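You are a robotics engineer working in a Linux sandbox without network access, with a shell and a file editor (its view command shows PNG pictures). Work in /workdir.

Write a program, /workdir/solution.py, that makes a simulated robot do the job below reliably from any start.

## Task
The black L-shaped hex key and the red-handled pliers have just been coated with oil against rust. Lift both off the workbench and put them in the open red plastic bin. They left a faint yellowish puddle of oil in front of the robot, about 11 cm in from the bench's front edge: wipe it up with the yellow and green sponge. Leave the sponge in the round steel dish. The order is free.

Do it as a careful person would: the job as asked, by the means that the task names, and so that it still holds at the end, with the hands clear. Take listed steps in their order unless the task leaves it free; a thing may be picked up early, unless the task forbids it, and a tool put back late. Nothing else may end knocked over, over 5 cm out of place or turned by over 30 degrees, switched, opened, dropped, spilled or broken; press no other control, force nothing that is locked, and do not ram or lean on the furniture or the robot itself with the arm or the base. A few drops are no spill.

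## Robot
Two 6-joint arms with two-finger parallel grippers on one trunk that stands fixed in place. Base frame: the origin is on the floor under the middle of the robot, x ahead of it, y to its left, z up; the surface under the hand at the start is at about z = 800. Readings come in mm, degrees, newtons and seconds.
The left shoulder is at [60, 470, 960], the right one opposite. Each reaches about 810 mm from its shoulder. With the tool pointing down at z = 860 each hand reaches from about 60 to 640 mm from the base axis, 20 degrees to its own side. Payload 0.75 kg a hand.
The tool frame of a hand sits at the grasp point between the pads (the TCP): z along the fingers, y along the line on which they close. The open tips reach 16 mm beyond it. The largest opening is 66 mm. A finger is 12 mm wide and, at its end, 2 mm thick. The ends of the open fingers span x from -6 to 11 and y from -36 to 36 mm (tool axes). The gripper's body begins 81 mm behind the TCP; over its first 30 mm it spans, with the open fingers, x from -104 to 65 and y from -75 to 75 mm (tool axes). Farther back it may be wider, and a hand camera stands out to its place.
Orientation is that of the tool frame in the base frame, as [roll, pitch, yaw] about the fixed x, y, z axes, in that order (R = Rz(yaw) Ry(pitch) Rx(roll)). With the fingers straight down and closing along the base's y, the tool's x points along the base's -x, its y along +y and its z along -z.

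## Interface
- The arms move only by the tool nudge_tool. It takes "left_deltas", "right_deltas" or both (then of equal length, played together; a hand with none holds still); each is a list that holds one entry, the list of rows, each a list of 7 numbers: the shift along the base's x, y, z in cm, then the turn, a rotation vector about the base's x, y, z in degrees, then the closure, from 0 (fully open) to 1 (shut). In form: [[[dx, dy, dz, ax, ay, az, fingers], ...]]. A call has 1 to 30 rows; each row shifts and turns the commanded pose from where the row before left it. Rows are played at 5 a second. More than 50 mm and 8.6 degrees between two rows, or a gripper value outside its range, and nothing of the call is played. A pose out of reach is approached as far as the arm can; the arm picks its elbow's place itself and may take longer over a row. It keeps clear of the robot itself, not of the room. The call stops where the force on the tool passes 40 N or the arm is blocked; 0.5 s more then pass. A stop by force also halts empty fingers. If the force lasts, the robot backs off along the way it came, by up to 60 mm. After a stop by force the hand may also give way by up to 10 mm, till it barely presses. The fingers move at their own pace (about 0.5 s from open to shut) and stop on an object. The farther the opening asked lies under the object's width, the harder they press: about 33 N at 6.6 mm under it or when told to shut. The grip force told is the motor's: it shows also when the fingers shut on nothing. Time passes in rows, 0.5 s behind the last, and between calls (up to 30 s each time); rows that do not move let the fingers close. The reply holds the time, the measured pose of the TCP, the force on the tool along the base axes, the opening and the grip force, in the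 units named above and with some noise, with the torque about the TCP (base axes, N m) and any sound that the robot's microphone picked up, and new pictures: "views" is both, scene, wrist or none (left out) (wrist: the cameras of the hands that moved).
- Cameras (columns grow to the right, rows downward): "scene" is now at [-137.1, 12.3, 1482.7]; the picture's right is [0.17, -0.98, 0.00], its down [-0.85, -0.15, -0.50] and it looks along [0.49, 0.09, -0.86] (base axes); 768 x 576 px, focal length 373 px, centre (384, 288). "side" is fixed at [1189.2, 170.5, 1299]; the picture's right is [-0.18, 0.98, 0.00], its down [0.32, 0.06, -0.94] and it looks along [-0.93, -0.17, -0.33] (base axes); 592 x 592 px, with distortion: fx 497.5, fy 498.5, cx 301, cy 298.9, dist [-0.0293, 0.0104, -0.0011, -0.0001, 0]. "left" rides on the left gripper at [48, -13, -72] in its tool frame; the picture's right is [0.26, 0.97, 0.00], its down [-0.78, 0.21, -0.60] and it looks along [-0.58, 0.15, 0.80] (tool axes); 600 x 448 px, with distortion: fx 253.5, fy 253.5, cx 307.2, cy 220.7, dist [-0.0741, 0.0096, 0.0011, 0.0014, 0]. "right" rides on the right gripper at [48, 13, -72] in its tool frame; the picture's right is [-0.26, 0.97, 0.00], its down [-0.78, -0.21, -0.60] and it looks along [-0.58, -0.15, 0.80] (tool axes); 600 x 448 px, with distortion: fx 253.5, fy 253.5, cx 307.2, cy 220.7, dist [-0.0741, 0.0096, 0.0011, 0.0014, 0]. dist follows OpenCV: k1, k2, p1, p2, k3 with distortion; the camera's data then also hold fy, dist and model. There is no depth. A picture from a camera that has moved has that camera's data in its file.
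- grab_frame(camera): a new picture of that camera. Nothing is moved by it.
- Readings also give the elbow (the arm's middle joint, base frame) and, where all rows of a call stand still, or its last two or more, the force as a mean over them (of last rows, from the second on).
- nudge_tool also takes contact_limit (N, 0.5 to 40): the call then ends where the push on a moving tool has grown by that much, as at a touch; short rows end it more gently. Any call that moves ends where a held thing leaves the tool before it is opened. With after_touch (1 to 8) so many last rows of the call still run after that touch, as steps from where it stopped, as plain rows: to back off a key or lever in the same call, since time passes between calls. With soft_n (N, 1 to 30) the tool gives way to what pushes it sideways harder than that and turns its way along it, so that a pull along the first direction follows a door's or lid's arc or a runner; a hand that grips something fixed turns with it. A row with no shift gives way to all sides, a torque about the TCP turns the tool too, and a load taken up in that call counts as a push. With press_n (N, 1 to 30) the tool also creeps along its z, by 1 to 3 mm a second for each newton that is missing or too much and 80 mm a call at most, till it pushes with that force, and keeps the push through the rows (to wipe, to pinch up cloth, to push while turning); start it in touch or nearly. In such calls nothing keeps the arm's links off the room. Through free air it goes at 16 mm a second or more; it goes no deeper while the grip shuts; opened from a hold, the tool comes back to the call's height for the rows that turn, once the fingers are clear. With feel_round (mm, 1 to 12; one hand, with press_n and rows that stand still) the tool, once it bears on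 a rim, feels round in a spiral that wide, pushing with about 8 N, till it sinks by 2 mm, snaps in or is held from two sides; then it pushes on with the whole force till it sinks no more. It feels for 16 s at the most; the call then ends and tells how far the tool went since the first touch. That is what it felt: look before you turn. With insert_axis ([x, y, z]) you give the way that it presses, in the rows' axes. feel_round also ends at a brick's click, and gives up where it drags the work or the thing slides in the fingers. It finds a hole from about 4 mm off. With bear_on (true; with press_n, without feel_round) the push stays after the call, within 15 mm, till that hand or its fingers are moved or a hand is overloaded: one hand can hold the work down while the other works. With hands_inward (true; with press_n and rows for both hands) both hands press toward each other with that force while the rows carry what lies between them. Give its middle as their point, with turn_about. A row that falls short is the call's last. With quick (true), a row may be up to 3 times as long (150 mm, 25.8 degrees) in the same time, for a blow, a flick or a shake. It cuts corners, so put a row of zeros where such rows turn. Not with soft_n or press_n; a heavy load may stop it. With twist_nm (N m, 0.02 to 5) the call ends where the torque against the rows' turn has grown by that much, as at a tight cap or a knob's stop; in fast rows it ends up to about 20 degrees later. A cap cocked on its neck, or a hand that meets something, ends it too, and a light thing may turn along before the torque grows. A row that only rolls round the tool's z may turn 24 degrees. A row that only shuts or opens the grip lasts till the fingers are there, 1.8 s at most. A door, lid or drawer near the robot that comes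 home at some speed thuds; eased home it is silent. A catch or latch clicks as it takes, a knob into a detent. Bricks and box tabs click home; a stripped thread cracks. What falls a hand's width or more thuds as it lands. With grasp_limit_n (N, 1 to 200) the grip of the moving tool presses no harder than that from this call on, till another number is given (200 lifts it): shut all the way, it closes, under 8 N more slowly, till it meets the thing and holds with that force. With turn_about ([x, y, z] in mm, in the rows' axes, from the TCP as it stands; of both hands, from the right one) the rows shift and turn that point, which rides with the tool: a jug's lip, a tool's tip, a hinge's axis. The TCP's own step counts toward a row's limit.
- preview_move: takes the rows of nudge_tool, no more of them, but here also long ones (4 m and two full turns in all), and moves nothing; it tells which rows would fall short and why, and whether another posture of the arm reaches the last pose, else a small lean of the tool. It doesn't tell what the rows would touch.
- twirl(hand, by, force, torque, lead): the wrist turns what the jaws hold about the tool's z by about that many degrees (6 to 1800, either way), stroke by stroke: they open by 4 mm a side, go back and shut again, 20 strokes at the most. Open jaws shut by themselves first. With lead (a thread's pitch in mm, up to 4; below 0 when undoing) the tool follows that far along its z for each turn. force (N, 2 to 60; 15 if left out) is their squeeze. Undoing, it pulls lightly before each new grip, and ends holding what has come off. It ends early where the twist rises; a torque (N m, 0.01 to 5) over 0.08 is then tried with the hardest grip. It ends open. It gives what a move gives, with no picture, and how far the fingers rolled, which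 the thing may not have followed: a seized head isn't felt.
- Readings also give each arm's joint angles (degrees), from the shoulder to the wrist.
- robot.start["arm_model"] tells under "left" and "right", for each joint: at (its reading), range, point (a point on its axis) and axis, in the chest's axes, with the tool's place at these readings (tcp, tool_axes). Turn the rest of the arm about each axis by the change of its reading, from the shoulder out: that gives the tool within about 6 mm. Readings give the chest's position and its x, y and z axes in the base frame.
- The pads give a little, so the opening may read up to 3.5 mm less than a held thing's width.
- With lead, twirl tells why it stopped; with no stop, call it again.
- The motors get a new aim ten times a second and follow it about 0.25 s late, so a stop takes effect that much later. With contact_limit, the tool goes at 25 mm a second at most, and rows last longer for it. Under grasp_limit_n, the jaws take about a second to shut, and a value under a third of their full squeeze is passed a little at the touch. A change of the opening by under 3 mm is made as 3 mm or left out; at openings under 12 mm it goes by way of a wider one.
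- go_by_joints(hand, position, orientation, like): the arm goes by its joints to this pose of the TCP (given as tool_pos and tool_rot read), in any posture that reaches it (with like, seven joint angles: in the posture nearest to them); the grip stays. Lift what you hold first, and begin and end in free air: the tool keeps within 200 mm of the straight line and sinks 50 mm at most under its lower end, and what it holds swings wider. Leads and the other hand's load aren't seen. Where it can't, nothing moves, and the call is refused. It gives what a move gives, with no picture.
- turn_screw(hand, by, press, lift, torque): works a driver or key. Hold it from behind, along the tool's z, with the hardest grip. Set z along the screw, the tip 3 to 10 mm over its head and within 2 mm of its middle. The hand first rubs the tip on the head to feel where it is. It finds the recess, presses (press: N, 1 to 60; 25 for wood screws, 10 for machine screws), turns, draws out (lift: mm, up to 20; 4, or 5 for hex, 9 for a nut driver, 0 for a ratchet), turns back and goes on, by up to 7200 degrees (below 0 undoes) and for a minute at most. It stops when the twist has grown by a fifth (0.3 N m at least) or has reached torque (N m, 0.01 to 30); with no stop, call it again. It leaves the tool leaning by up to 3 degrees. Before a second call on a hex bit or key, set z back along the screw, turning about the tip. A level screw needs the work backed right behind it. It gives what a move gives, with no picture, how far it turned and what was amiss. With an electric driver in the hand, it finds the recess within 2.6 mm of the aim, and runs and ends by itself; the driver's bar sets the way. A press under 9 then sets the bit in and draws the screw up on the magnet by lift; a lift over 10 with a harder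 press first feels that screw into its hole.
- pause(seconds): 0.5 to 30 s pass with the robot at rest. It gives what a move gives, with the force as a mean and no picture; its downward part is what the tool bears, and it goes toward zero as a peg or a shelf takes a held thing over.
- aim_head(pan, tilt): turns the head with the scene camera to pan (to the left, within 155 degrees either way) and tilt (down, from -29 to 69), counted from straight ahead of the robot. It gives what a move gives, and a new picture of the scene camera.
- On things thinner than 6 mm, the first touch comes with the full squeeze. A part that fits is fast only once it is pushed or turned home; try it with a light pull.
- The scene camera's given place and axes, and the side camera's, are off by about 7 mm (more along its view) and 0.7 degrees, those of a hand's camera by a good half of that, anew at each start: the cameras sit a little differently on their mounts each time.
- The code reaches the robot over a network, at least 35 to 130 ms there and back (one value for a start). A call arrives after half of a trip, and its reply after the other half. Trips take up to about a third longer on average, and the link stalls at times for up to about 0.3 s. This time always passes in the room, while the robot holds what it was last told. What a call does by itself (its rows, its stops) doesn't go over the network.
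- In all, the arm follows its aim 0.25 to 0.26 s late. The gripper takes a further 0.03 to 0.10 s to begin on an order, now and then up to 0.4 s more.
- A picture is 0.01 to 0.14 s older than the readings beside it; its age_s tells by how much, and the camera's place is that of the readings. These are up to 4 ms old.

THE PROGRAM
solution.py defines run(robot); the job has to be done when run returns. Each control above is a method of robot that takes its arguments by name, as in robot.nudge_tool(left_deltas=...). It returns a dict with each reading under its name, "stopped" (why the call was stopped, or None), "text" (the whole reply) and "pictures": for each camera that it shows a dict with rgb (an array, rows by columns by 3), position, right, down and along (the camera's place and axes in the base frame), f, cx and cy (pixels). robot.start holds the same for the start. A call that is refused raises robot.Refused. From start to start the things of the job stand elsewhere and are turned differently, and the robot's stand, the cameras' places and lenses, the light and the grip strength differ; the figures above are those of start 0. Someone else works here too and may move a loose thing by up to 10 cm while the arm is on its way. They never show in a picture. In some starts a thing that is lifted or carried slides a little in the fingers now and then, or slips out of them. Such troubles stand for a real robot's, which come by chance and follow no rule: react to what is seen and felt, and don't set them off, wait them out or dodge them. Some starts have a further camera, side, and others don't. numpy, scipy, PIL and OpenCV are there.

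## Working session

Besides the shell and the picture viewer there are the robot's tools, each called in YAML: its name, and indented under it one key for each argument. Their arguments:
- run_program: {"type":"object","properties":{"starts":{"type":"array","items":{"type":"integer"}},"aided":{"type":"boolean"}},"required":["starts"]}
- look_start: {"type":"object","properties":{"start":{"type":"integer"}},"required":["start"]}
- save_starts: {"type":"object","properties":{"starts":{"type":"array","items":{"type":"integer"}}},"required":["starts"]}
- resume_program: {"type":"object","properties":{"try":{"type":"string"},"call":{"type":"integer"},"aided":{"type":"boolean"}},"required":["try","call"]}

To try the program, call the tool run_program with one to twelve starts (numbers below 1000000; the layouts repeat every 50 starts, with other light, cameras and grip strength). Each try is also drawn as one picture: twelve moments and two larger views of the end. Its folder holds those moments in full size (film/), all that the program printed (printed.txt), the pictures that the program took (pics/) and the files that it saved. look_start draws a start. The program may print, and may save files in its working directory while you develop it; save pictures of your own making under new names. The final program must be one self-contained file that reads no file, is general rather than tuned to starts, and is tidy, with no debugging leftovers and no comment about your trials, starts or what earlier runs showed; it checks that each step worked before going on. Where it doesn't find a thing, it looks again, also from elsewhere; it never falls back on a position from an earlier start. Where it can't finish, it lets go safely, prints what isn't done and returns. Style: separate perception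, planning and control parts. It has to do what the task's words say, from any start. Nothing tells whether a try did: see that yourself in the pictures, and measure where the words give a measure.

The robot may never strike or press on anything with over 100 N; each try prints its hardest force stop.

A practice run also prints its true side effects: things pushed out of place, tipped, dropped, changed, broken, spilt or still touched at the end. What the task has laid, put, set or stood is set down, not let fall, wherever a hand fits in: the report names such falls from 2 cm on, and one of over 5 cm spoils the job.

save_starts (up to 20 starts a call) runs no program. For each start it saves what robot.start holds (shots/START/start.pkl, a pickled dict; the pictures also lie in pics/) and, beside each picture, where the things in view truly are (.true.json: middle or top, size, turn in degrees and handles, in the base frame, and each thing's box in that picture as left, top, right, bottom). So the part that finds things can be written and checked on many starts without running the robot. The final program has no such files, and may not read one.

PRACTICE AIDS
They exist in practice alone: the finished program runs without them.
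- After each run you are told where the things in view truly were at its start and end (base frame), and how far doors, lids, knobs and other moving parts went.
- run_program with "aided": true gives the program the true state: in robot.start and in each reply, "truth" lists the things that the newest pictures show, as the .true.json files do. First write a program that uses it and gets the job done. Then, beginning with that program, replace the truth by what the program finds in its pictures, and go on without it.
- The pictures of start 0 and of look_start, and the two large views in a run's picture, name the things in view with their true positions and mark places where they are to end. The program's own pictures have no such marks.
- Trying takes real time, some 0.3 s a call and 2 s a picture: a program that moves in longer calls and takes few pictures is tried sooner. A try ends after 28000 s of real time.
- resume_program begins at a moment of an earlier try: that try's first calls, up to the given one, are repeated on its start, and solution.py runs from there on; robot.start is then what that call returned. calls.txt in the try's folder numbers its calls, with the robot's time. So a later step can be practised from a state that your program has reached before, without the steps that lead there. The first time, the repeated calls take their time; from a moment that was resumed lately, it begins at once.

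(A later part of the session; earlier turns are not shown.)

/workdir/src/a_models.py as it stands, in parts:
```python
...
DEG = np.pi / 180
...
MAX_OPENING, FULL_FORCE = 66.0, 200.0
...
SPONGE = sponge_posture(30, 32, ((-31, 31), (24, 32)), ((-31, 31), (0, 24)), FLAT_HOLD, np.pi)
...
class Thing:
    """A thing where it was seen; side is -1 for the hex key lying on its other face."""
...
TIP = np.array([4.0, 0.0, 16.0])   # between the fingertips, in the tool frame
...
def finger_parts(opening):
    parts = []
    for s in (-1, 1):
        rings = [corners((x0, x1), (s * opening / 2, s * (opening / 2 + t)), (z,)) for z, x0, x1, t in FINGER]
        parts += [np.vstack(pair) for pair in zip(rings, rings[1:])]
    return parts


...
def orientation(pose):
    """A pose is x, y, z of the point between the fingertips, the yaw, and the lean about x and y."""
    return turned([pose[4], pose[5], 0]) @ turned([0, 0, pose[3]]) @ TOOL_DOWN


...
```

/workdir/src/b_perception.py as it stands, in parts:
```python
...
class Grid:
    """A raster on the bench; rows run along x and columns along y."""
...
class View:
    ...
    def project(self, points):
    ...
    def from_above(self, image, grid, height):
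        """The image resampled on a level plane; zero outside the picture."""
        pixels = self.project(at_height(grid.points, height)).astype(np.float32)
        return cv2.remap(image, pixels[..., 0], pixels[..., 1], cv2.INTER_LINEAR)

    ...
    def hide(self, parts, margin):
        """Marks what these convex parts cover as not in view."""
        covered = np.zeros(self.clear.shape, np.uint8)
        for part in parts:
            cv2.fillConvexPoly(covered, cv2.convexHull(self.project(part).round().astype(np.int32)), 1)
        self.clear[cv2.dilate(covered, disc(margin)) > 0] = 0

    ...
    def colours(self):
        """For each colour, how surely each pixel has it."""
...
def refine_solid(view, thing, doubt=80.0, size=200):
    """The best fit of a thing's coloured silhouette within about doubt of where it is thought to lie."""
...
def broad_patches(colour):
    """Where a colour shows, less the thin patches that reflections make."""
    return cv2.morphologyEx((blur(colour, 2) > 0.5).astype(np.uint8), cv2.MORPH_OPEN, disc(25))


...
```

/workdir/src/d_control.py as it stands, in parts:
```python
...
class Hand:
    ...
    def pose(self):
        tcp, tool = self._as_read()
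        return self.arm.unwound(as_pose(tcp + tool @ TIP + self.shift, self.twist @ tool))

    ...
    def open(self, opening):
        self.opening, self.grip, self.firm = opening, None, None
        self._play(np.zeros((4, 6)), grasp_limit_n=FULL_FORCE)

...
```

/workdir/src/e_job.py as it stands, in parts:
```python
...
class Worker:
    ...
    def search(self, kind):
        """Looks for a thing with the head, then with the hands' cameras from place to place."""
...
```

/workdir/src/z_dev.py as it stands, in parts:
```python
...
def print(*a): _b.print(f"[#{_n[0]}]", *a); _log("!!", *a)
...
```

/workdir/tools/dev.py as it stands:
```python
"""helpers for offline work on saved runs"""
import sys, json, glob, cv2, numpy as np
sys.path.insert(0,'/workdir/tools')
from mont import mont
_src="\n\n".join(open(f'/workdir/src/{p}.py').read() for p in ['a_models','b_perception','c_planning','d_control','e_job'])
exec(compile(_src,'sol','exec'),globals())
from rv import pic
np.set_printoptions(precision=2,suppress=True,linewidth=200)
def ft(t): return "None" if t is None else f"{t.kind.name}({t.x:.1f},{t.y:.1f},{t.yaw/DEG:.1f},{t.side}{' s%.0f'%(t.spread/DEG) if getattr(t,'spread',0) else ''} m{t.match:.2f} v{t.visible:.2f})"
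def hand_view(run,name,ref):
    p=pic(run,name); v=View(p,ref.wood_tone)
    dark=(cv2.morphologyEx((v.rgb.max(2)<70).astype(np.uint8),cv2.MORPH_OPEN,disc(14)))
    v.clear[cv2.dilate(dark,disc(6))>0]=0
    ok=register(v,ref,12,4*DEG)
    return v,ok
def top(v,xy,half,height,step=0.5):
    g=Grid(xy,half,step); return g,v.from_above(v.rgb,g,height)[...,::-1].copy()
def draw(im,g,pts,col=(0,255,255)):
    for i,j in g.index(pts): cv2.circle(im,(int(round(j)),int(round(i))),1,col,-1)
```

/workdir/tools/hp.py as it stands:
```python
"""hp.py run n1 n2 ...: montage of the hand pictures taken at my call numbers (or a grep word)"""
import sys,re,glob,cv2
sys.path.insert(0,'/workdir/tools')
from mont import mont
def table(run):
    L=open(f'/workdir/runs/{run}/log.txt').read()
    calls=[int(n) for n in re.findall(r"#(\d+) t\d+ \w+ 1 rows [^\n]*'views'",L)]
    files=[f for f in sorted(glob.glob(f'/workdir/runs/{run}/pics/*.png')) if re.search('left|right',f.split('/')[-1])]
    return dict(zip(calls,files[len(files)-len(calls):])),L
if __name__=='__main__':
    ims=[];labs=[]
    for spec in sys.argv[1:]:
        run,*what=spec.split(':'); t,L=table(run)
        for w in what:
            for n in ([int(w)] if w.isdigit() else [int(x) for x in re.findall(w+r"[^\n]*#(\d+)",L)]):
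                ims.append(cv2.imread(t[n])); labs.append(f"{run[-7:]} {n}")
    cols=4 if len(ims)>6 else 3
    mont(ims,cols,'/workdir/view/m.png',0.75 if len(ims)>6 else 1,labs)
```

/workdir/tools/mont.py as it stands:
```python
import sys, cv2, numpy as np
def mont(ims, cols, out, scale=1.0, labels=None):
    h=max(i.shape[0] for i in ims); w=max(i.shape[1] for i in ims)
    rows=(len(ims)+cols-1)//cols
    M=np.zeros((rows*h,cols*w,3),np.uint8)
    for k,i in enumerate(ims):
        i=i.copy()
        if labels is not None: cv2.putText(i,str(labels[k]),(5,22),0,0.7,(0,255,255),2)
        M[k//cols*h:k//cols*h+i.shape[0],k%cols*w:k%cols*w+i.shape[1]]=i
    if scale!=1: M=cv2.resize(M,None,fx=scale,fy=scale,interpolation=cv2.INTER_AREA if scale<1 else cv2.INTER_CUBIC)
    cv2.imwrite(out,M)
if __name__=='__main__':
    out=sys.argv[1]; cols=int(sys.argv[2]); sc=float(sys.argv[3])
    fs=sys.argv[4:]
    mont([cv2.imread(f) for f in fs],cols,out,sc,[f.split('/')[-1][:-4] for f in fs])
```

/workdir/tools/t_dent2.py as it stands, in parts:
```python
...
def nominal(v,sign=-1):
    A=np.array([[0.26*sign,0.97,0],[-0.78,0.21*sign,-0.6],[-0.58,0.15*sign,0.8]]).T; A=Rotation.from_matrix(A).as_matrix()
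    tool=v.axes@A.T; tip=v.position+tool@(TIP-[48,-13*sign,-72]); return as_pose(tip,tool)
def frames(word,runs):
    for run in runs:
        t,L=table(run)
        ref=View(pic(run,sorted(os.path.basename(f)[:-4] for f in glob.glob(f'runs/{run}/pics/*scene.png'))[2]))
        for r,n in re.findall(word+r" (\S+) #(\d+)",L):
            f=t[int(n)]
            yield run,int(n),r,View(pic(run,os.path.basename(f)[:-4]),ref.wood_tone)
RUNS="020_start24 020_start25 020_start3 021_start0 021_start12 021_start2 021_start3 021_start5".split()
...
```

View /workdir/view/m.png

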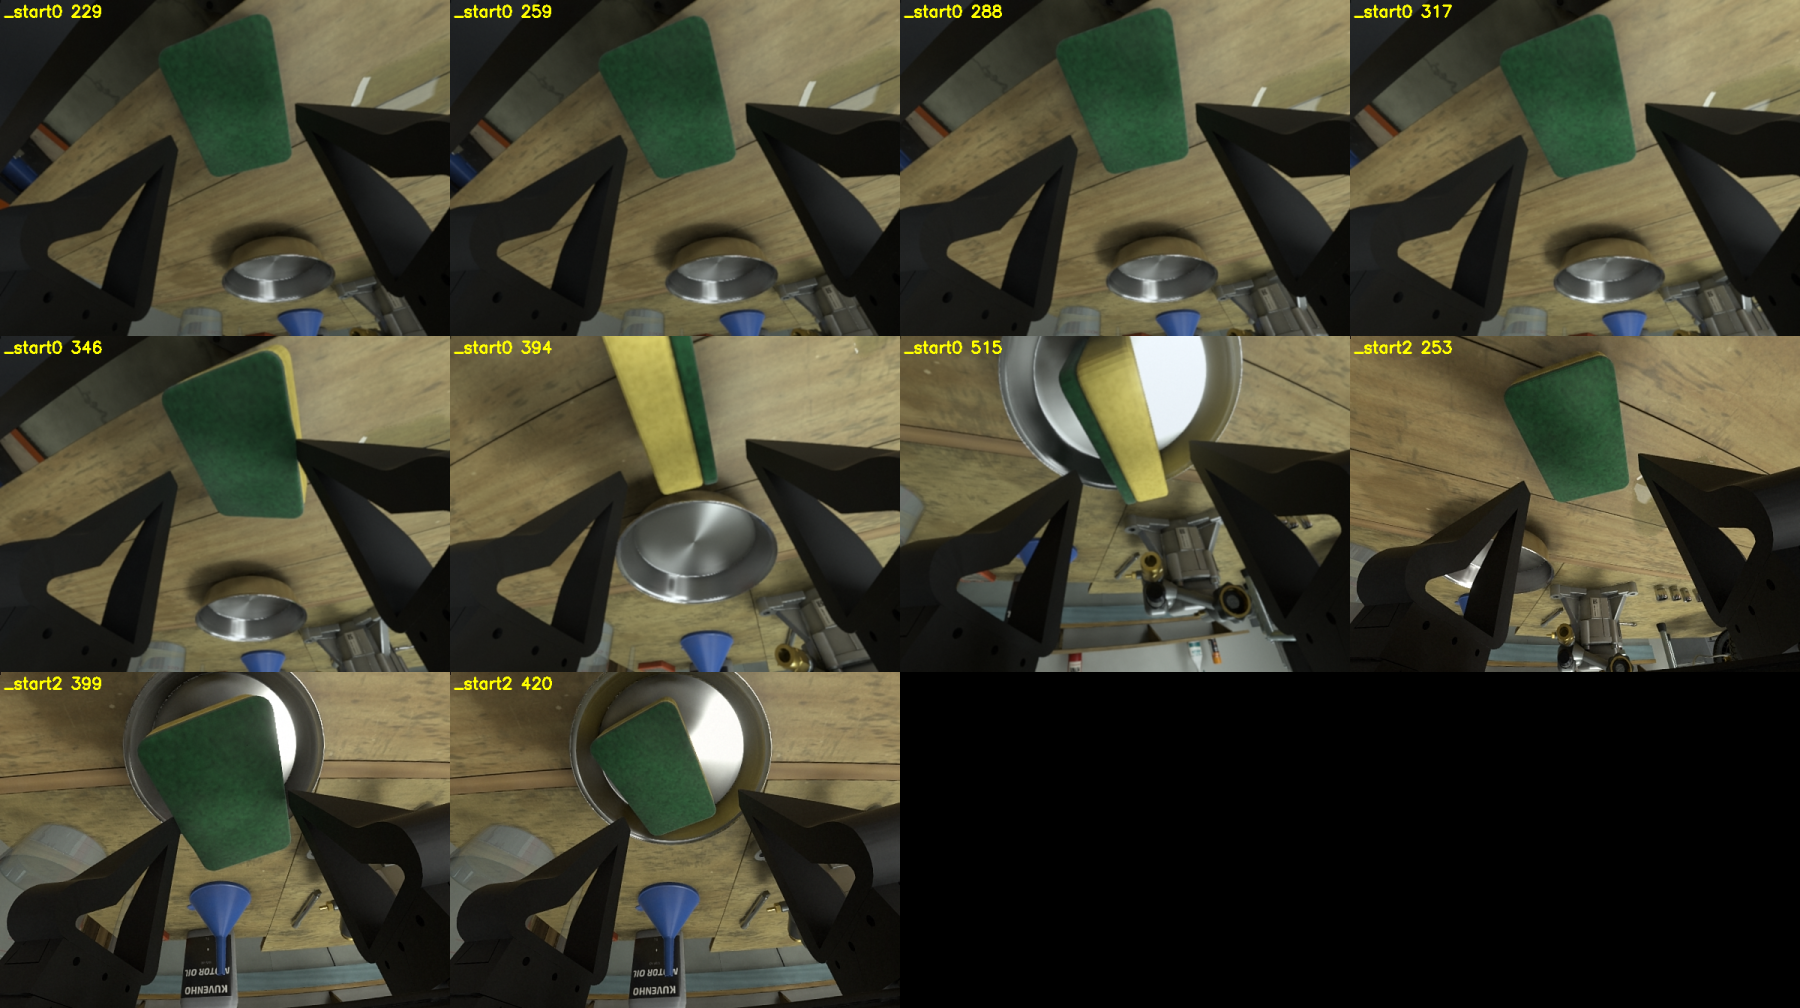

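```bash
cd /workdir; sed -n 800,965p runs/021_start0/log.txt | grep -v "^      goal\|rows\|track bin\|track dish" | cut -c1-200
cat > tools/t_dent3.py <<'E'
exec(open('/workdir/tools/t_dent2.py').read().split("if __name__")[0])
def depths(view,pose,far=40):
    face = max((broad_patches(view.colours[colour]) for colour in ("green", "yellow")), key=np.sum)
    outlines, _ = cv2.findContours(face, cv2.RETR_EXTERNAL, cv2.CHAIN_APPROX_NONE)
    points=max(outlines,key=cv2.contourArea)[:,0].astype(np.float32)
    out=[]
    for side in (-1,1):
        tip = view.project(pose[:3] + orientation(pose) @ (0, side * MAX_OPENING / 2, -8))
        d=np.linalg.norm(points-tip,axis=1)
        hull=cv2.convexHull(points[d>far])
        out.append(round(max((cv2.pointPolygonTest(hull,tuple(map(float,p)),True) for p in points[d<70]),default=0),1))
    return out
for run,n,r,v in frames('dent',RUNS):
    p=nominal(v)
    print(run,n,r,[depths(v,p,far) for far in (0,40,55,70)])
E
python3 tools/t_dent3.py
```

```text
  track sponge0(394.1,-231.5,171.4,1 m0.61 v0.95) -> sponge0(394.5,-231.5,171.4,1 m0.57 v1.00)
  survey #359 moved=False 
  look right ok=True shift [ 3.6 -1.   2.8] twist [ 1.  -1.5 -3. ] pose [ 397.7 -233.1  923.4] [-8.8  0.7 -2.2] offs [array([-2. , -2.2, -2.1])]
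  track sponge0(394.1,-231.5,171.4,1 m0.61 v0.95) -> sponge0(389.0,-227.0,176.0,1 m0.79 v1.00)
  look right ok=True shift [ 3.7 -1.1  2.5] twist [ 1.2 -1.4 -3. ] pose [ 388.2 -227.4  875.2] [-3.8  0.1  0.2] offs [array([-2. , -2.2, -2.1])]
  track sponge0(389.0,-227.0,176.0,1 m0.79 v1.00) -> sponge0(388.0,-226.3,177.8,1 m0.71 v1.00)
  look right ok=True shift [ 3.  -0.4  1.4] twist [ 0.8 -1.8 -2.9] pose [ 386.7 -225.4  845.3] [-1.9 -0.5 -0.4] offs [array([-2. , -2.2, -2.1])]
  track sponge0(388.0,-226.3,177.8,1 m0.71 v1.00) -> sponge0(385.1,-228.0,174.8,1 m0.70 v1.00)
  look right ok=False shift [ 3.  -0.4  1.4] twist [ 0.8 -1.8 -2.9] pose [ 384.9 -229.2  821.2] [-5.1 -0.1 -0.1] offs [array([-2. , -2.2, -2.1])]
  dent 0 #379
  look right ok=False shift [ 3.  -0.4  1.4] twist [ 0.8 -1.8 -2.9] pose [ 384.8 -229.3  807.5] [-5.2 -0.1 -0.1] offs [array([-2. , -2.2, -2.1])]
  dent 0 #382
  RELEASE sponge from z 804.8
  look right ok=True shift [ 3.5 -1.6  1.2] twist [ 0.9 -1.6 -2.9] pose [ 385.  -231.   860.2] [-5.1 -0.1  0.7] offs [array([-2. , -2.2, -2.1])]
  fills hand False #394
!! Looking again: the fingers missed the sponge.
TAKE right sponge at (0, 0) turn 180 lean 0 roll 0 open 66 cost 1.2 [ 385.1 -228.   809. ] [354.8   0.    0. ]
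  track sponge0(385.1,-228.0,174.8,1 m0.70 v1.00) -> sponge2(356.0,-229.2,-7.7,1 m0.55 v1.00)
  survey #397 moved=True bin(378.0,308.9,83.3,1 m0.91 v1.00) sponge2(356.0,-229.2,-7.7,1 m0.55 v1.00) dish(494.7,-256.7,-2.1,1 m0.73 v1.00)
!! Looking again: something on the bench has moved.
TOPPLE right sponge at (0, 0) turn 0 lean 0 roll 0 open 54 cost 0.5 [ 348.6 -283.7  820. ] [-7.7  0.   0. ]
  track sponge2(356.0,-229.2,-7.7,1 m0.55 v1.00) -> sponge2(354.9,-230.1,-10.2,1 m0.60 v0.96)
  survey #399 moved=False 
  look right ok=True shift [ 3.  -0.4  2.9] twist [ 1.1 -1.4 -3. ] pose [ 354.7 -228.8  920.9] [-8.  -0.2  0. ] offs [array([-2. , -2.2, -2.1])]
  track sponge2(356.0,-229.2,-7.7,1 m0.55 v1.00) -> sponge2(353.0,-226.3,-5.5,1 m0.82 v1.00)
  look right ok=True shift [ 3.  -0.1  3.3] twist [ 1.3 -1.3 -3. ] pose [ 352.4 -225.6  904.1] [-5.3  0.3  0.3] offs [array([-2. , -2.2, -2.1])]
  track sponge2(353.0,-226.3,-5.5,1 m0.82 v1.00) -> sponge2(352.4,-226.2,-5.0,1 m0.82 v1.00)
  look right ok=True shift [2.6 0.  7.8] twist [ 2.5 -1.7 -3. ] pose [ 352.1 -226.1  879.3] [-4.9  1.2 -0.5] offs [array([-2. , -2.2, -2.1])]
  track sponge2(352.4,-226.2,-5.0,1 m0.82 v1.00) -> sponge2(352.1,-225.9,-5.7,1 m0.79 v1.00)
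SEARCH sponge
  survey #423 moved=True bin(378.0,308.9,83.3,1 m0.91 v1.00) sponge2(434.9,-545.0,44.2,1 m0.44 v0.88) dish(494.7,-256.7,-2.1,1 m0.73 v1.00)
TOPPLE right sponge at (12, 0) turn 0 lean 24 roll 0 open 54 cost 4.3 [ 405.1 -497.2  820. ] [ 44.2 -16.7  17.2]
  track sponge2(434.9,-545.0,44.2,1 m0.44 v0.88) -> sponge2(480.2,-593.3,44.6,1 m0.62 v0.80)
  survey #425 moved=True bin(378.0,308.9,83.3,1 m0.91 v1.00) sponge2(480.2,-593.3,44.6,1 m0.62 v0.80) dish(494.7,-256.7,-2.1,1 m0.73 v1.00)
!! Looking again: something on the bench has moved.
TAKE right sponge at (12, 0) turn 180 lean -24 roll 0 open 54 cost 8.2 [ 488.8 -584.9  820. ] [224.6 -16.9  17.1]
  track sponge2(480.2,-593.3,44.6,1 m0.62 v0.80) -> sponge2(430.9,-548.1,34.8,1 m0.76 v1.00)
  survey #429 moved=True bin(378.0,308.9,83.3,1 m0.91 v1.00) sponge2(430.9,-548.1,34.8,1 m0.76 v1.00) dish(494.7,-256.7,-2.1,1 m0.73 v1.00)
!! Looking again: something on the bench has moved.
TOPPLE right sponge at (12, 0) turn 0 lean 32 roll 0 open 54 cost 5.7 [ 409.4 -496.1  820. ] [ 34.8 -18.2  26.3]
020_start24 236 1 [[2.2, 10.8], [1.1, 10.8], [0.9, 10.8], [0.9, 10.4]]
020_start24 265 0 [[2.1, 7.4], [1.1, 1.0], [1.0, 1.0], [0.7, 0.9]]
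020_start24 268 0 [[1.9, 2.7], [1.0, 1.6], [1.0, 0.9], [0.7, 0.9]]
020_start25 255 0 [[2.5, 6.4], [0.9, 1.9], [0.8, 1.6], [0.6, 1.2]]
020_start25 258 0 [[2.4, 3.7], [2.2, 3.5], [0.3, 2.2], [0.3, 2.2]]
020_start3 167 1 [[3.1, 22.9], [0.9, 22.9], [0.9, 22.9], [0.5, 21.1]]
020_start3 195 0 [[2.8, 3.4], [0.8, 1.1], [0.8, 1.0], [0.4, 0.6]]
020_start3 198 0 [[2.8, 2.2], [1.9, 2.0], [0.7, 1.1], [0.1, 1.1]]
021_start0 223 1 [[2.6, 9.2], [1.0, 1.4], [0.8, 1.4], [0.6, 0.9]]
021_start0 253 1 [[2.4, 8.1], [0.9, 1.1], [0.9, 0.9], [0.5, 0.7]]
021_start0 282 -1 [[17.0, 1.2], [17.0, 1.2], [17.0, 1.2], [16.4, 0.8]]
021_start0 311 1 [[2.5, 8.4], [0.9, 1.2], [0.9, 1.1], [0.5, 0.9]]
021_start0 340 -1 [[15.7, 1.2], [15.7, 1.2], [15.7, 1.2], [15.1, 0.8]]
021_start0 379 0 [[2.7, 1.5], [2.5, 1.5], [2.5, 1.5], [2.5, 1.5]]
021_start0 382 0 [[2.8, 1.5], [2.3, 1.5], [2.3, 1.5], [2.3, 1.5]]
021_start12 224 0 [[2.4, 7.9], [1.3, 1.5], [1.3, 1.5], [1.2, 1.2]]
021_start12 227 0 [[2.7, 3.7], [1.6, 2.8], [0.9, 1.1], [0.5, 1.0]]
021_start2 247 1 [[2.5, 10.4], [1.0, 10.4], [0.9, 10.4], [0.7, 9.8]]
021_start2 275 0 [[2.5, 4.6], [0.9, 1.1], [0.9, 0.9], [0.5, 0.6]]
021_start2 278 0 [[2.7, 2.9], [0.8, 1.0], [0.7, 1.0], [0.7, 0.3]]
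021_start3 160 0 [[3.3, 4.0], [0.9, 0.9], [0.8, 0.9], [0.7, 0.3]]
021_start3 163 0 [[2.6, 2.4], [1.0, 1.2], [0.6, 1.1], [0.6, 1.0]]
021_start5 179 0 [[2.5, 5.5], [0.9, 1.1], [0.9, 1.0], [0.7, 0.6]]
021_start5 182 0 [[2.7, 2.5], [1.1, 1.0], [1.1, 0.8], [0.9, 0.7]]
```

```bash
cd /workdir; awk '/^TOPPLE/{c++} c==1' runs/021_start0/log.txt | cut -c1-190 | sed -n 22,68p; ls runs/021_start0/pics | grep png | awk -F_ '$1>385 && $1<445' | tr '\n' ' '; python3 - <<'E'
import sys; sys.path.insert(0,'/workdir/tools')
from hp import table
t,L=table('021_start0'); print({k:v[-14:] for k,v in t.items() if 390<k<450})
E
```

```text
    #406 t638 right 2 rows [-0.1 -0.5 -8. ]  -> w 54.1 g 0.0 F [2.6, 1.1, 5.9]  
      goal [ 352.4 -226.2  896.1] [-5.  0.  0.] err [0.9 0.6 1.1] [-0.3  0.3  0. ]
    #407 t639 right 2 rows [-0.9 -0.5 -8. ]  -> w 54.1 g 0.1 F [0.9, 1.4, 6.7]  
      goal [ 352.4 -226.2  889.1] [-5.  0.  0.] err [ 0.1 -0.4  0.2] [ 0.  -0.5 -0.2]
    #408 t640 right 2 rows [ 0.   0.3 -8. ]  -> w 54.1 g 0.0 F [1.4, 2.7, 7.6]  
      goal [ 352.4 -226.2  881.3] [-5.  0.  0.] err [-0.5  0.9 -0.7] [ 0.1 -0.2 -0.1]
    #409 t641 right 2 rows [ 0.5 -1.  -5.6]  -> w 54.1 g 0.2 F [0.9, 2.0, 5.6]  
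      goal [ 352.4 -226.2  875. ] [-5.  0.  0.] err [ 0.2 -0.   0. ] [ 0.2  0.  -0.1]
    #410 t642 right 1 rows [0. 0. 0.] {'views': 'wrist'} -> w 54.1 g 0.0 F [1.6, 2.3, 5.7]  
  look right ok=True shift [2.6 0.  7.8] twist [ 2.5 -1.7 -3. ] pose [ 352.1 -226.1  879.3] [-4.9  1.2 -0.5] offs [array([-2. , -2.2, -2.1])]
  track sponge2(352.4,-226.2,-5.0,1 m0.82 v1.00) -> sponge2(352.1,-225.9,-5.7,1 m0.79 v1.00)
    #411 t644 right 4 rows [0. 0. 0.] {'grasp_limit_n': 200.0} -> w 65.9 g 0.0 F [1.0, 2.0, 5.5]  
    #412 t645 right 2 rows [ 0.3  0.7 -8. ]  -> w 65.9 g 0.1 F [-3.4, -4.4, 3.3]  
      goal [ 352.1 -225.9  870.6] [-5.7  0.   0. ] err [-1.6 -2.7 -1.3] [-0.2 -0.3  0.3]
    #413 t646 right 2 rows [ 1.6  2.7 -8. ]  -> w 65.9 g 0.1 F [-4.9, -4.7, 4.0]  
      goal [ 352.1 -225.9  861.4] [-5.7  0.   0. ] err [-0.3 -0.4 -0. ] [-0.1 -0.3  0.2]
    #414 t647 right 2 rows [ 0.3  0.3 -8. ]  -> w 65.9 g 0.1 F [1.7, 2.0, 6.0]  
      goal [ 352.1 -225.9  853.4] [-5.7  0.   0. ] err [1.9 2.7 2.2] [-0.1  0.5 -0.5]
    #415 t648 right 2 rows [-1.7 -2.5 -8. ]  -> w 65.9 g 0.2 F [2.6, 0.9, 7.1]  
      goal [ 352.1 -225.9  847.6] [-5.7  0.   0. ] err [0.5 0.  0.4] [ 0.4  0.  -0.2]
    #416 t650 right 8 rows [ -4.  -57.9  -0. ]  -> w 65.9 g 0.1 F [11.6, 9.2, -3.5]  
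      goal [ 348.6 -283.7  848. ] [-7.7  0.   0. ] err [ -4.6  -0.4 -11.2] [ 0.  -1.1  1.6]
    #417 t651 right 2 rows [ 4.1  0.1 11.4]  -> w 65.9 g 0.1 F [7.7, 5.4, -6.8]  
      goal [ 348.6 -283.7  848. ] [-7.7  0.   0. ] err [ 0.6 -1.9 -1.5] [0.2 0.1 0.4]
    #418 t652 right 2 rows [ 0.  0. 12.]  -> w 65.9 g 0.1 F [-1.0, 0.5, -10.0]  
      goal [ 349.2 -285.6  858.5] [-7.6  0.1  0.4] err [-2.7 -1.6 -3.3] [ 0.  -0.2  0.4]
    #419 t653 right 2 rows [ 2.6  1.5 12. ]  -> w 65.9 g 0.1 F [-0.2, -0.6, -9.7]  
      goal [ 349.2 -285.6  867.2] [-7.6  0.1  0.4] err [0.5 0.5 0.4] [ 0.  -0.1  0. ]
    #420 t654 right 4 rows [-0.5 -0.5 78.4]  -> w 65.9 g 0.0 F [-0.6, 0.0, -8.6]  
      goal [ 349.2 -285.6  946. ] [-7.6  0.1  0.4] err [ 3.   2.2 -1.1] [-0.2 -0.1 -0.1]
SEARCH sponge
    #421 t656 right 3 rows [ 0.   0.  41.1]  -> w 65.9 g 0.1 F [0.2, 0.5, -8.7]  
      goal [ 352.2 -283.4  986. ] [-7.8 -0.   0.3] err [0.9 0.7 0.1] [ 0.1 -0.1  0. ]
    #422 t658 right 6 rows [-88.6 -95.1  93.9]  -> w 65.9 g 0.1 F [2.2, 2.6, -6.5]  
      goal [ 265. -380. 1080.] [25.  0.  0.] err [2.9 1.5 7.1] [-0.3  1.7  0.5]
  track bin(378.0,308.9,83.3,1 m0.91 v1.00) -> bin(376.8,310.4,83.3,1 m0.88 v1.00)
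  track dish(494.7,-256.7,-2.1,1 m0.73 v1.00) -> dish(494.6,-256.7,-0.1,1 m0.72 v1.00)
  survey #423 moved=True bin(378.0,308.9,83.3,1 m0.91 v1.00) sponge2(434.9,-545.0,44.2,1 m0.44 v0.88) dish(494.7,-256.7,-2.1,1 m0.73 v1.00)
386_right.png 390_scene.png 392_scene.png 394_scene.png 396_scene.png 399_scene.png 400_right.png 407_right.png 412_right.png 419_right.png 422_right.png 435_right.png 438_scene.png 440_scene.png 441_right.png {394: '/435_right.png', 400: '/441_right.png', 405: '/446_right.png', 410: '/451_right.png', 433: '/474_right.png', 442: '/483_right.png', 447: '/488_right.png'}
```

```bash
cd /workdir; P=runs/021_start0/pics; ls $P | grep png | awk -F_ '$1>=435 && $1<490' | tr '\n' ' '; python3 tools/mont.py view/m.png 3 0.8 $P/438_scene.png $P/451_right.png $P/464_scene.png $P/466_scene.png $P/470_scene.png $P/474_right.png
```

```text
435_right.png 438_scene.png 440_scene.png 441_right.png 446_right.png 451_right.png 464_scene.png 466_scene.png 470_scene.png 473_scene.png 474_right.png 483_right.png 488_right.png 
```

View /workdir/view/m.png

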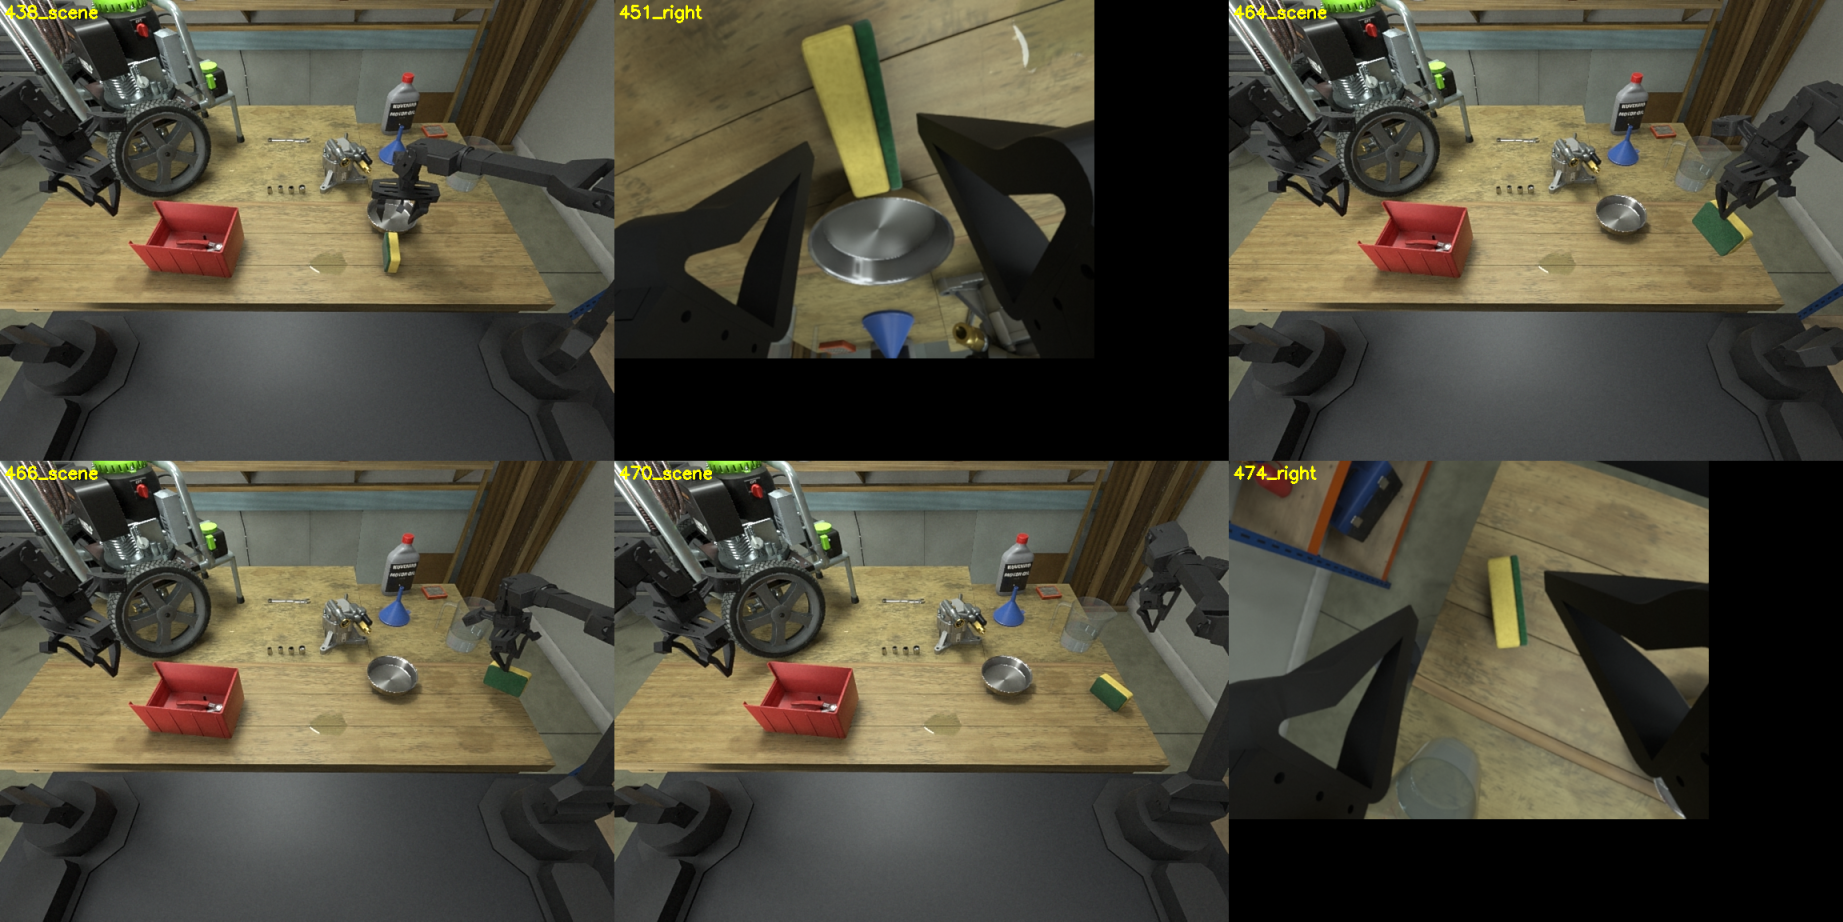

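```bash
cd /workdir; cat > tools/t_hang.py <<'E'
exec(open('/workdir/tools/t_dent2.py').read().split("if __name__")[0])
def logged(run,n):
    L=open(f'runs/{run}/log.txt').read()
    m=re.search(rf"#{n} t\d+ [^\n]*\n(?:      truth[^\n]*\n)?  look \w+ ok=\w+ shift \[([^\]]*)\] twist \[([^\]]*)\] pose \[([^\]]*)\] \[([^\]]*)\]",L)
    return [np.array(g.split(),float) for g in m.groups()]
for run,n,r,v in frames('fills hand',RUNS):
    shift,twist,tip,ang=logged(run,n)
    p=nominal(v); pose=np.r_[tip,ang*DEG]; R=orientation(pose)@orientation(p).T
    v.position=tip+R@(v.position+orientation(p)@[-1,-1,-1]*0-p[:3]); v.axes=R@v.axes
    floor=14*(tip[2]>866)
    v.hide([(part-TIP)@orientation(pose).T+tip for part in finger_parts(66)],6)
    g=Grid(tip,90,1.0)
    areas=[int(v.from_above(broad_patches(c).astype(np.float32),g,floor+32).sum()) for c in (v.colours['green'],v.colours['yellow'],v.colours['green']+v.colours['yellow'])]
    fits=[refine_solid(v,Thing(SPONGE,*tip[:2],pose[3],floor=floor+h)).match for h in (-8,0,8,16,24)]
    print(run,n,r,tip,ang,areas,np.array(fits))
E
python3 tools/t_hang.py
```

```text
020_start24 242 False [ 344.1 -330.1  859.8] [20.3 -2.5  7.8] [5469, 0, 5469] [0.84 0.84 0.74 0.58 0.44]
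020_start24 383 False [ 510.4 -317.1  885.7] [14.7 -0.9  7.4] [5664, 0, 6762] [0.66 0.69 0.65 0.58 0.49]
020_start25 368 False [ 574.1 -281.1  887.3] [ 14.5   4.2 -15.5] [6073, 0, 6701] [0.78 0.85 0.84 0.69 0.53]
020_start3 173 False [ 406.2 -345.5  857.2] [-76.5 -15.3  -3.7] [6167, 0, 6251] [0.83 0.92 0.86 0.67 0.5 ]
020_start3 835 False [ 553.3 -304.   887. ] [ 15.    4.7 -16.2] [6070, 0, 6464] [0.82 0.89 0.88 0.72 0.56]
021_start0 229 False [ 264.8 -180.5  858.8] [-18.   -1.    0.4] [5705, 0, 5705] [0.89 0.95 0.82 0.63 0.47]
021_start0 259 False [ 265.8 -180.2  858.6] [-16.   -0.1   0.2] [5681, 0, 5681] [0.89 0.95 0.8  0.62 0.47]
021_start0 288 False [ 266.7 -185.5  858.9] [-11.9   0.2  -0.2] [5710, 0, 5710] [0.89 0.95 0.81 0.63 0.47]
021_start0 317 False [ 264.  -184.9  858.3] [-11.    0.3  -0.2] [5694, 0, 5694] [0.89 0.95 0.8  0.63 0.46]
021_start0 346 False [ 264.3 -187.8  858.9] [-7.6 -0.4  0.8] [6658, 0, 6979] [0.78 0.84 0.88 0.8  0.63]
021_start0 394 False [ 385.  -231.   860.2] [-5.1 -0.1  0.7] [0, 2945, 3779] [-0.59 -0.67 -0.74 -0.77 -0.79]
021_start0 515 False [ 498.5 -255.   887.9] [ 30.    8.3 -14.5] [0, 3912, 5288] [-0.43 -0.45 -0.53 -0.55 -0.59]
021_start12 350 False [ 481.8 -250.3  891.3] [61.7 -6.7  3. ] [5757, 0, 7008] [0.66 0.7  0.68 0.6  0.52]
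021_start2 253 False [ 377.9 -257.4  860.8] [37.1  5.4 -6.6] [5050, 0, 5169] [0.9  0.8  0.63 0.48 0.33]
021_start2 399 True [ 564.3 -294.2  889.4] [14.6  2.7 -7. ] [11146, 0, 11257] [0.56 0.6  0.65 0.71 0.79]
021_start2 420 False [ 563.2 -289.7  888.4] [14.6  2.3 -7.3] [5067, 0, 5830] [0.69 0.66 0.59 0.48 0.36]
021_start3 259 False [ 556.1 -305.2  888. ] [ 15.    3.9 -15.6] [5793, 0, 6127] [0.84 0.89 0.83 0.66 0.5 ]
021_start5 295 False [ 482.3 -238.7  890.1] [30.4 -0.1  0. ] [5275, 0, 5426] [0.78 0.78 0.7  0.57 0.44]
```

```bash
cd /workdir; awk '/#9[0-9] t/{f=1} f' runs/021_start5/log.txt | grep -v "track bin\|track dish\|track sponge" | cut -c1-250 | sed -n 1,95p
```

```text
    #90 t142 left 2 rows [ 0.3 -1.4 -8.1]  -> w 65.9 g 0.0 F [1.6, -5.0, 5.5]  
      goal [384.4 -75.6 826.1] [-179.6   -0.1  -32.1] err [ 1.4 -1.4  4.8] [ 0.1 -0.8 -0.2]
    #91 t143 left 2 rows [-1.3  1.2 -7.9]  -> w 65.9 g 0.1 F [-7.5, 20.9, 1.9]  
      goal [384.4 -75.6 822.9] [-179.6    0.   -32.1] err [ 0.3  1.6 -3.9] [ 0.   0.4 -0. ]
    #92 t145 left 3 rows [-0.3 -1.5 -0.5]  -> w 65.9 g 0.1 F [-11.7, 30.8, 1.9]  
      goal [384.4 -75.6 818.6] [-179.6    0.1  -32.1] err [ 0.   0.2 -1.1] [-0.   0.3 -0.1]
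    #93 t146 left 2 rows [-0.  -0.2 -8. ]  -> w 65.9 g 0.1 F [5.3, -14.8, 1.1]  
      goal [384.4 -75.6 809.5] [-179.6    0.2  -32. ] err [-1.1 -0.1 -5.2] [-0.3 -0.   0.1]
    #94 t147 left 2 rows [ 1.1  0.  -5.6]  -> w 65.9 g 0.0 F [-9.6, 29.4, 1.7]  
      goal [384.4 -75.6 798.6] [-179.6    0.2  -32. ] err [-0.6 -0.6  4.8] [-0.1 -0.3 -0.1]
    #95 t148 left 2 rows [ 0.6  0.5 -4.8]  -> w 65.9 g 0.1 F [-0.4, 0.3, 5.9]  
      goal [384.4 -75.6 798.6] [-179.6    0.2  -32. ] err [ 0.1 -1.6  3.9] [ 0.  -0.5 -0.2]
    #96 t149 left 2 rows [-0.   1.4 -3.9]  -> w 65.9 g 0.0 F [-3.4, 6.1, 6.7]  
      goal [384.4 -75.6 798.6] [-179.6    0.2  -32. ] err [-0.2 -0.9  1.8] [ 0.2 -0.1 -0. ]
    #97 t150 left 4 rows [0. 0. 0.] {'grasp_limit_n': 200.0} -> w 50.8 g 32.3 F [-6.1, 13.2, 5.9]  
    #98 t152 left 4 rows [0. 0. 0.] {'grasp_limit_n': 200.0} -> w 50.8 g 33.5 F [-6.3, 11.7, 5.8]  
    #99 t153 left 2 rows [ 0.   0.  11.2]  -> w 50.8 g 33.2 F [-5.6, 16.5, -0.8]  
      goal [384.5 -76.1 811.5] [-179.4    0.2  -32. ] err [ -1.1   1.5 -11. ] [-0.3  0.6  0.3]
    #100 t154 left 2 rows [ 1.  -1.4 11. ]  -> w 50.8 g 33.0 F [2.2, -4.0, -2.6]  
      goal [384.5 -76.1 811.6] [-179.4    0.2  -32. ] err [-1.3  2.5 -8.4] [0.  1.  0.5]
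    #101 t155 left 2 rows [ 1.2 -2.3  9.7]  -> w 50.8 g 33.3 F [10.8, -27.8, -4.2]  
      goal [384.5 -76.1 812.9] [-179.4    0.2  -32. ] err [-0.9  1.7 -8.6] [-0.1  0.7  0.5]
    #102 t156 left 2 rows [ 0.8 -1.5  9.1]  -> w 50.8 g 33.0 F [13.2, -34.4, -7.4]  
      goal [384.5 -76.1 813.5] [-179.4    0.2  -32. ] err [-0.   2.  -8.7] [-0.1  0.7  0.1]
    #103 t157 left 2 rows [-0.  -1.8  8.9]  -> w 50.8 g 32.8 F [-5.5, 18.6, -1.6] STOP stopped in row 1 (left hand): the force on the tool passed its limit at 40 N (the readings are from after the  
    #104 t159 left 6 rows [0. 0. 0.]  -> w 50.8 g 32.7 F [-4.9, 17.1, -1.5]  
      goal [384.5 -76.1 813.7] [-179.4    0.2  -32. ] err [-0.1  2.  -9.3] [-0.   0.8  0.1]
    #105 t160 left 2 rows [ 0.1 -1.8  9.1]  -> w 50.8 g 32.3 F [6.4, -18.2, -4.1]  
      goal [384.5 -76.1 813.5] [-179.4    0.2  -32. ] err [ -1.    3.1 -13.1] [-0.4  0.9  0.3]
    #106 t161 left 2 rows [ 0.9 -2.9 11. ]  -> w 50.8 g 32.8 F [-2.8, 7.0, -8.0]  
      goal [384.5 -76.1 811.6] [-179.4    0.2  -32. ] err [-1.1  2.4 -8.2] [-0.4  0.8  0.4]
    #107 t162 left 2 rows [ 1.  -2.2  9.6]  -> w 50.8 g 32.8 F [-1.6, 5.3, -8.0]  
      goal [384.5 -76.1 813. ] [-179.4    0.2  -32. ] err [-0.2 -1.1 -2.1] [-0.1  0.   0.3]
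    #108 t163 left 1 rows [0.1 1.1 6.9]  -> w 50.8 g 32.9 F [4.0, -7.6, -10.0]  
      goal [384.5 -76.1 817.9] [-179.4    0.2  -32. ] err [-0.1 -0.4 -6. ] [0.  0.4 0.2]
    #109 t164 left 1 rows [0.1 0.5 7. ]  -> w 50.8 g 32.7 F [13.5, -34.4, -7.6]  
      goal [384.5 -76.1 818.9] [-179.4    0.2  -32. ] err [ 0.7 -2.3  3.5] [ 0.2 -0.4 -0.1]
PUT left pliers cost 11.4 [363.4 303.1 843.5] [18.2 -3.1  9.5]
    #110 t165 left 2 rows [ 0.  0. 12.]  -> w 50.8 g 32.8 F [-1.0, 0.2, -10.9]  
      goal [385.2 -78.3 834.4] [-179.2   -0.2  -32.2] err [ 0.2  1.5 -2.4] [-0.1  0.5  0. ]
    #111 t166 left 2 rows [-0.2 -1.4 12. ]  -> w 50.8 g 32.9 F [8.1, -21.2, -8.0]  
      goal [385.2 -78.3 844. ] [-179.2   -0.2  -32.2] err [ 1.8 -0.6  2.6] [ 0.1 -0.  -0.3]
    #112 t168 left 2 rows [-1.7  0.6 12.1]  -> w 50.8 g 33.3 F [-0.9, 5.8, -4.9]  
      goal [385.2 -78.3 858.5] [-179.2   -0.2  -32.2] err [ -0.6   1.5 -10.2] [0.1 0.7 0.4]
    #113 t168 left 2 rows [ 0.5 -1.3 11.9]  -> w 50.8 g 33.1 F [1.8, -5.0, -4.0]  
      goal [385.2 -78.3 860.4] [-179.2   -0.2  -32.2] err [-0.4 -0.2 -3.9] [-0.4  0.2  0.2]
    #114 t170 left 2 rows [ 0.4  0.2 12. ]  -> w 50.8 g 32.9 F [-1.3, 4.9, -8.3]  
      goal [385.2 -78.3 868.5] [-179.2   -0.2  -32.2] err [-0.4  1.  -6.7] [-0.4  0.5  0.2]
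    #115 t171 left 10 rows [ -0.6   2.6 182.3]  -> w 50.8 g 32.5 F [-12.1, 33.1, -2.9] STOP stopped in row 3 (left hand): the force on the tool passed its limit at 40 N (the readings are from after the  
    #116 t172 left 6 rows [0. 0. 0.]  -> w 50.8 g 32.8 F [-10.8, 29.1, -3.2]  
      goal [ 385.2  -78.3 1046. ] [-179.2  -15.6  -38. ] err [  -1.     0.9 -173.2] [-0.2 15.1  5.8]
!! Looking again: the left arm was stopped: stopped in row 3 (left hand): the force on the tool passed its limit at 40 N (the readings are from after the stop); the commanded pose is now the measured one.
PUT left pliers cost 11.4 [363.4 303.1 843.5] [18.2 -3.1  9.5]
    #117 t174 left 9 rows [ -1.    3.4 171.4]  -> w 50.8 g 33.2 F [-12.0, 33.2, -4.6] STOP stopped in row 3 (left hand): the force on the tool passed its limit at 40 N (the readings are from after the  
    #118 t176 left 6 rows [0. 0. 0.]  -> w 50.8 g 33.2 F [-11.5, 29.8, -3.2]  
      goal [ 384.2  -77.4 1046. ] [-179.4  -15.3  -37.8] err [  -1.9    2.8 -179.2] [-0.8 15.   6.1]
!! Looking again: the left arm was stopped: stopped in row 3 (left hand): the force on the tool passed its limit at 40 N (the readings are from after the stop); the commanded pose is now the measured one.
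PUT left pliers cost 11.4 [363.4 303.1 843.5] [18.2 -3.1  9.5]
    #119 t177 left 9 rows [ -1.    3.3 177.5]  -> w 50.8 g 33.2 F [-11.5, 33.0, -3.8] STOP stopped in row 3 (left hand): the force on the tool passed its limit at 40 N (the readings are from after the  
    #120 t179 left 6 rows [0. 0. 0.]  -> w 50.8 g 32.5 F [-10.9, 28.0, -2.8]  
      goal [ 382.3  -74.6 1046.1] [-180.2  -14.7  -37.2] err [  -2.     2.2 -181.7] [-0.6 14.4  5.8]
!! Looking again: the left arm was stopped: stopped in row 3 (left hand): the force on the tool passed its limit at 40 N (the readings are from after the stop); the commanded pose is now the measured one.
PUT left pliers cost 11.4 [363.4 303.1 843.5] [18.2 -3.1  9.5]
    #121 t180 left 10 rows [ -0.9   3.2 180.1]  -> w 50.8 g 33.0 F [-6.6, 17.2, -1.7] STOP stopped in row 4 (left hand): the force on the tool passed its limit at 40 N (the readings are from after the  
    #122 t182 left 6 rows [0. 0. 0.]  -> w 50.8 g 32.7 F [-7.6, 19.6, -0.7]  
      goal [ 380.4  -72.5 1046.1] [-180.8  -14.2  -36.7] err [  -1.9    2.8 -179.8] [-0.6 13.8  5.5]
!! Looking again: the left arm was stopped: stopped in row 4 (left hand): the force on the tool passed its limit at 40 N (the readings are from after the stop); the commanded pose is now the measured one.
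PUT left pliers cost 11.4 [363.4 303.1 843.5] [18.2 -3.1  9.5]
    #123 t184 left 9 rows [ -0.9   3.1 178.3]  -> w 50.8 g 32.8 F [-11.3, 31.2, -4.9] STOP stopped in row 4 (left hand): the force on the tool passed its limit at 40 N (the readings are from after the  
    #124 t186 left 6 rows [0. 0. 0.]  -> w 50.8 g 32.8 F [-10.3, 28.4, -3.5]  
      goal [ 378.4  -69.6 1046.1] [-181.4  -13.7  -36.2] err [  -0.6    0.3 -171.1] [-0.2 12.9  5. ]
!! Looking again: the left arm was stopped: stopped in row 4 (left hand): the force on the tool passed its limit at 40 N (the readings are from after the stop); the commanded pose is now the measured one.
PUT left pliers cost 11.4 [363.4 303.1 843.5] [18.2 -3.1  9.5]
    #125 t187 left 9 rows [ -0.9   3.  169.6]  -> w 50.8 g 32.7 F [-10.5, 28.7, -3.8] STOP stopped in row 4 (left hand): the force on the tool passed its limit at 40 N (the readings are from after the  
    #126 t189 left 6 rows [0. 0. 0.]  -> w 50.8 g 32.5 F [-10.1, 25.1, -2.6]  
      goal [ 377.8  -69.3 1046.1] [-181.6  -13.6  -36.1] err [  -2.2    1.9 -169.8] [-0.6 12.6  5.2]
!! Looking again: the left arm was stopped: stopped in row 4 (left hand): the force on the tool passed its limit at 40 N (the readings are from after the stop); the commanded pose is now the measured one.
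PUT left pliers cost 11.4 [363.4 303.1 843.5] [18.2 -3.1  9.5]
    #127 t192 left 9 rows [ -0.8   2.9 168.6]  -> w 49.6 g 29.3 F [5.0, -17.1, -3.2]  
      goal [ 375.7  -67.4 1046.3] [-182.2  -13.2  -35.5] err [  0.6  -6.8 -31.2] [-0.6  2.5  1.1]
    #128 t192 left 2 rows [-0.7  7.3 30.9]  -> w 49.6 g 28.6 F [12.9, -34.5, 7.3]  
      goal [ 375.7  -67.4 1046.3] [-182.2  -13.2  -35.5] err [ 1.1 -1.6  3.2] [ 0.2 -0.2 -0.1]
    #129 t199 left 30 rows [  5.2 261.3 -13.2]  -> w 48.3 g 32.0 F [16.1, -15.1, 3.6]  
    #130 t202 left 12 rows [  0.3 109.8  -1.2]  -> w 48.3 g 31.8 F [17.7, -7.8, 3.6]  
      goal [ 363.4  303.1 1030.3] [18.2 -3.1  9.5] err [ 3.5  4.6 24.7] [1.3 3.4 5. ]
  survey #131 moved=False 
    #132 t204 left 1 rows [0. 0. 0.] {'views': 'wrist'} -> w 48.3 g 31.6 F [16.7, -7.9, 3.5]  
  look left ok=True shift [-11.1  -2.1 -10.3] twist [-0.1  1.1 -0.5] pose [ 360.3  299.5 1047.4] [19.3 -0.9 16. ] offs [array([ 0.9, -3. , -4.5])]
    #133 t206 left 3 rows [  1.5   4.2 -14.3]  -> w 48.3 g 31.6 F [18.0, -7.7, 5.2]  
      goal [ 363.4  303.1 1032.4] [18.2 -3.1  9.5] err [-0.3 -0.4  1.7] [0.3 0.  0.4]
    #134 t207 left 2 rows [  0.3   0.4 -15. ]  -> w 48.3 g 32.1 F [16.9, -6.2, 3.8]  
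      goal [ 363.4  303.1 1019.2] [18.2 -3.1  9.5] err [-0.3  1.3  0.6] [ 0.1 -0.  -0.3]
    #135 t208 left 2 rows [  0.4  -1.3 -15. ]  -> w 48.3 g 32.4 F [14.9, -5.8, 3.2]  
      goal [ 363.4  303.1 1004.8] [18.2 -3.1  9.5] err [-1.2  1.3  1.8] [ 0.2  0.  -0.4]
    #136 t209 left 2 rows [  1.4  -1.3 -15. ]  -> w 48.3 g 32.1 F [9.4, -3.4, 3.1]  
```

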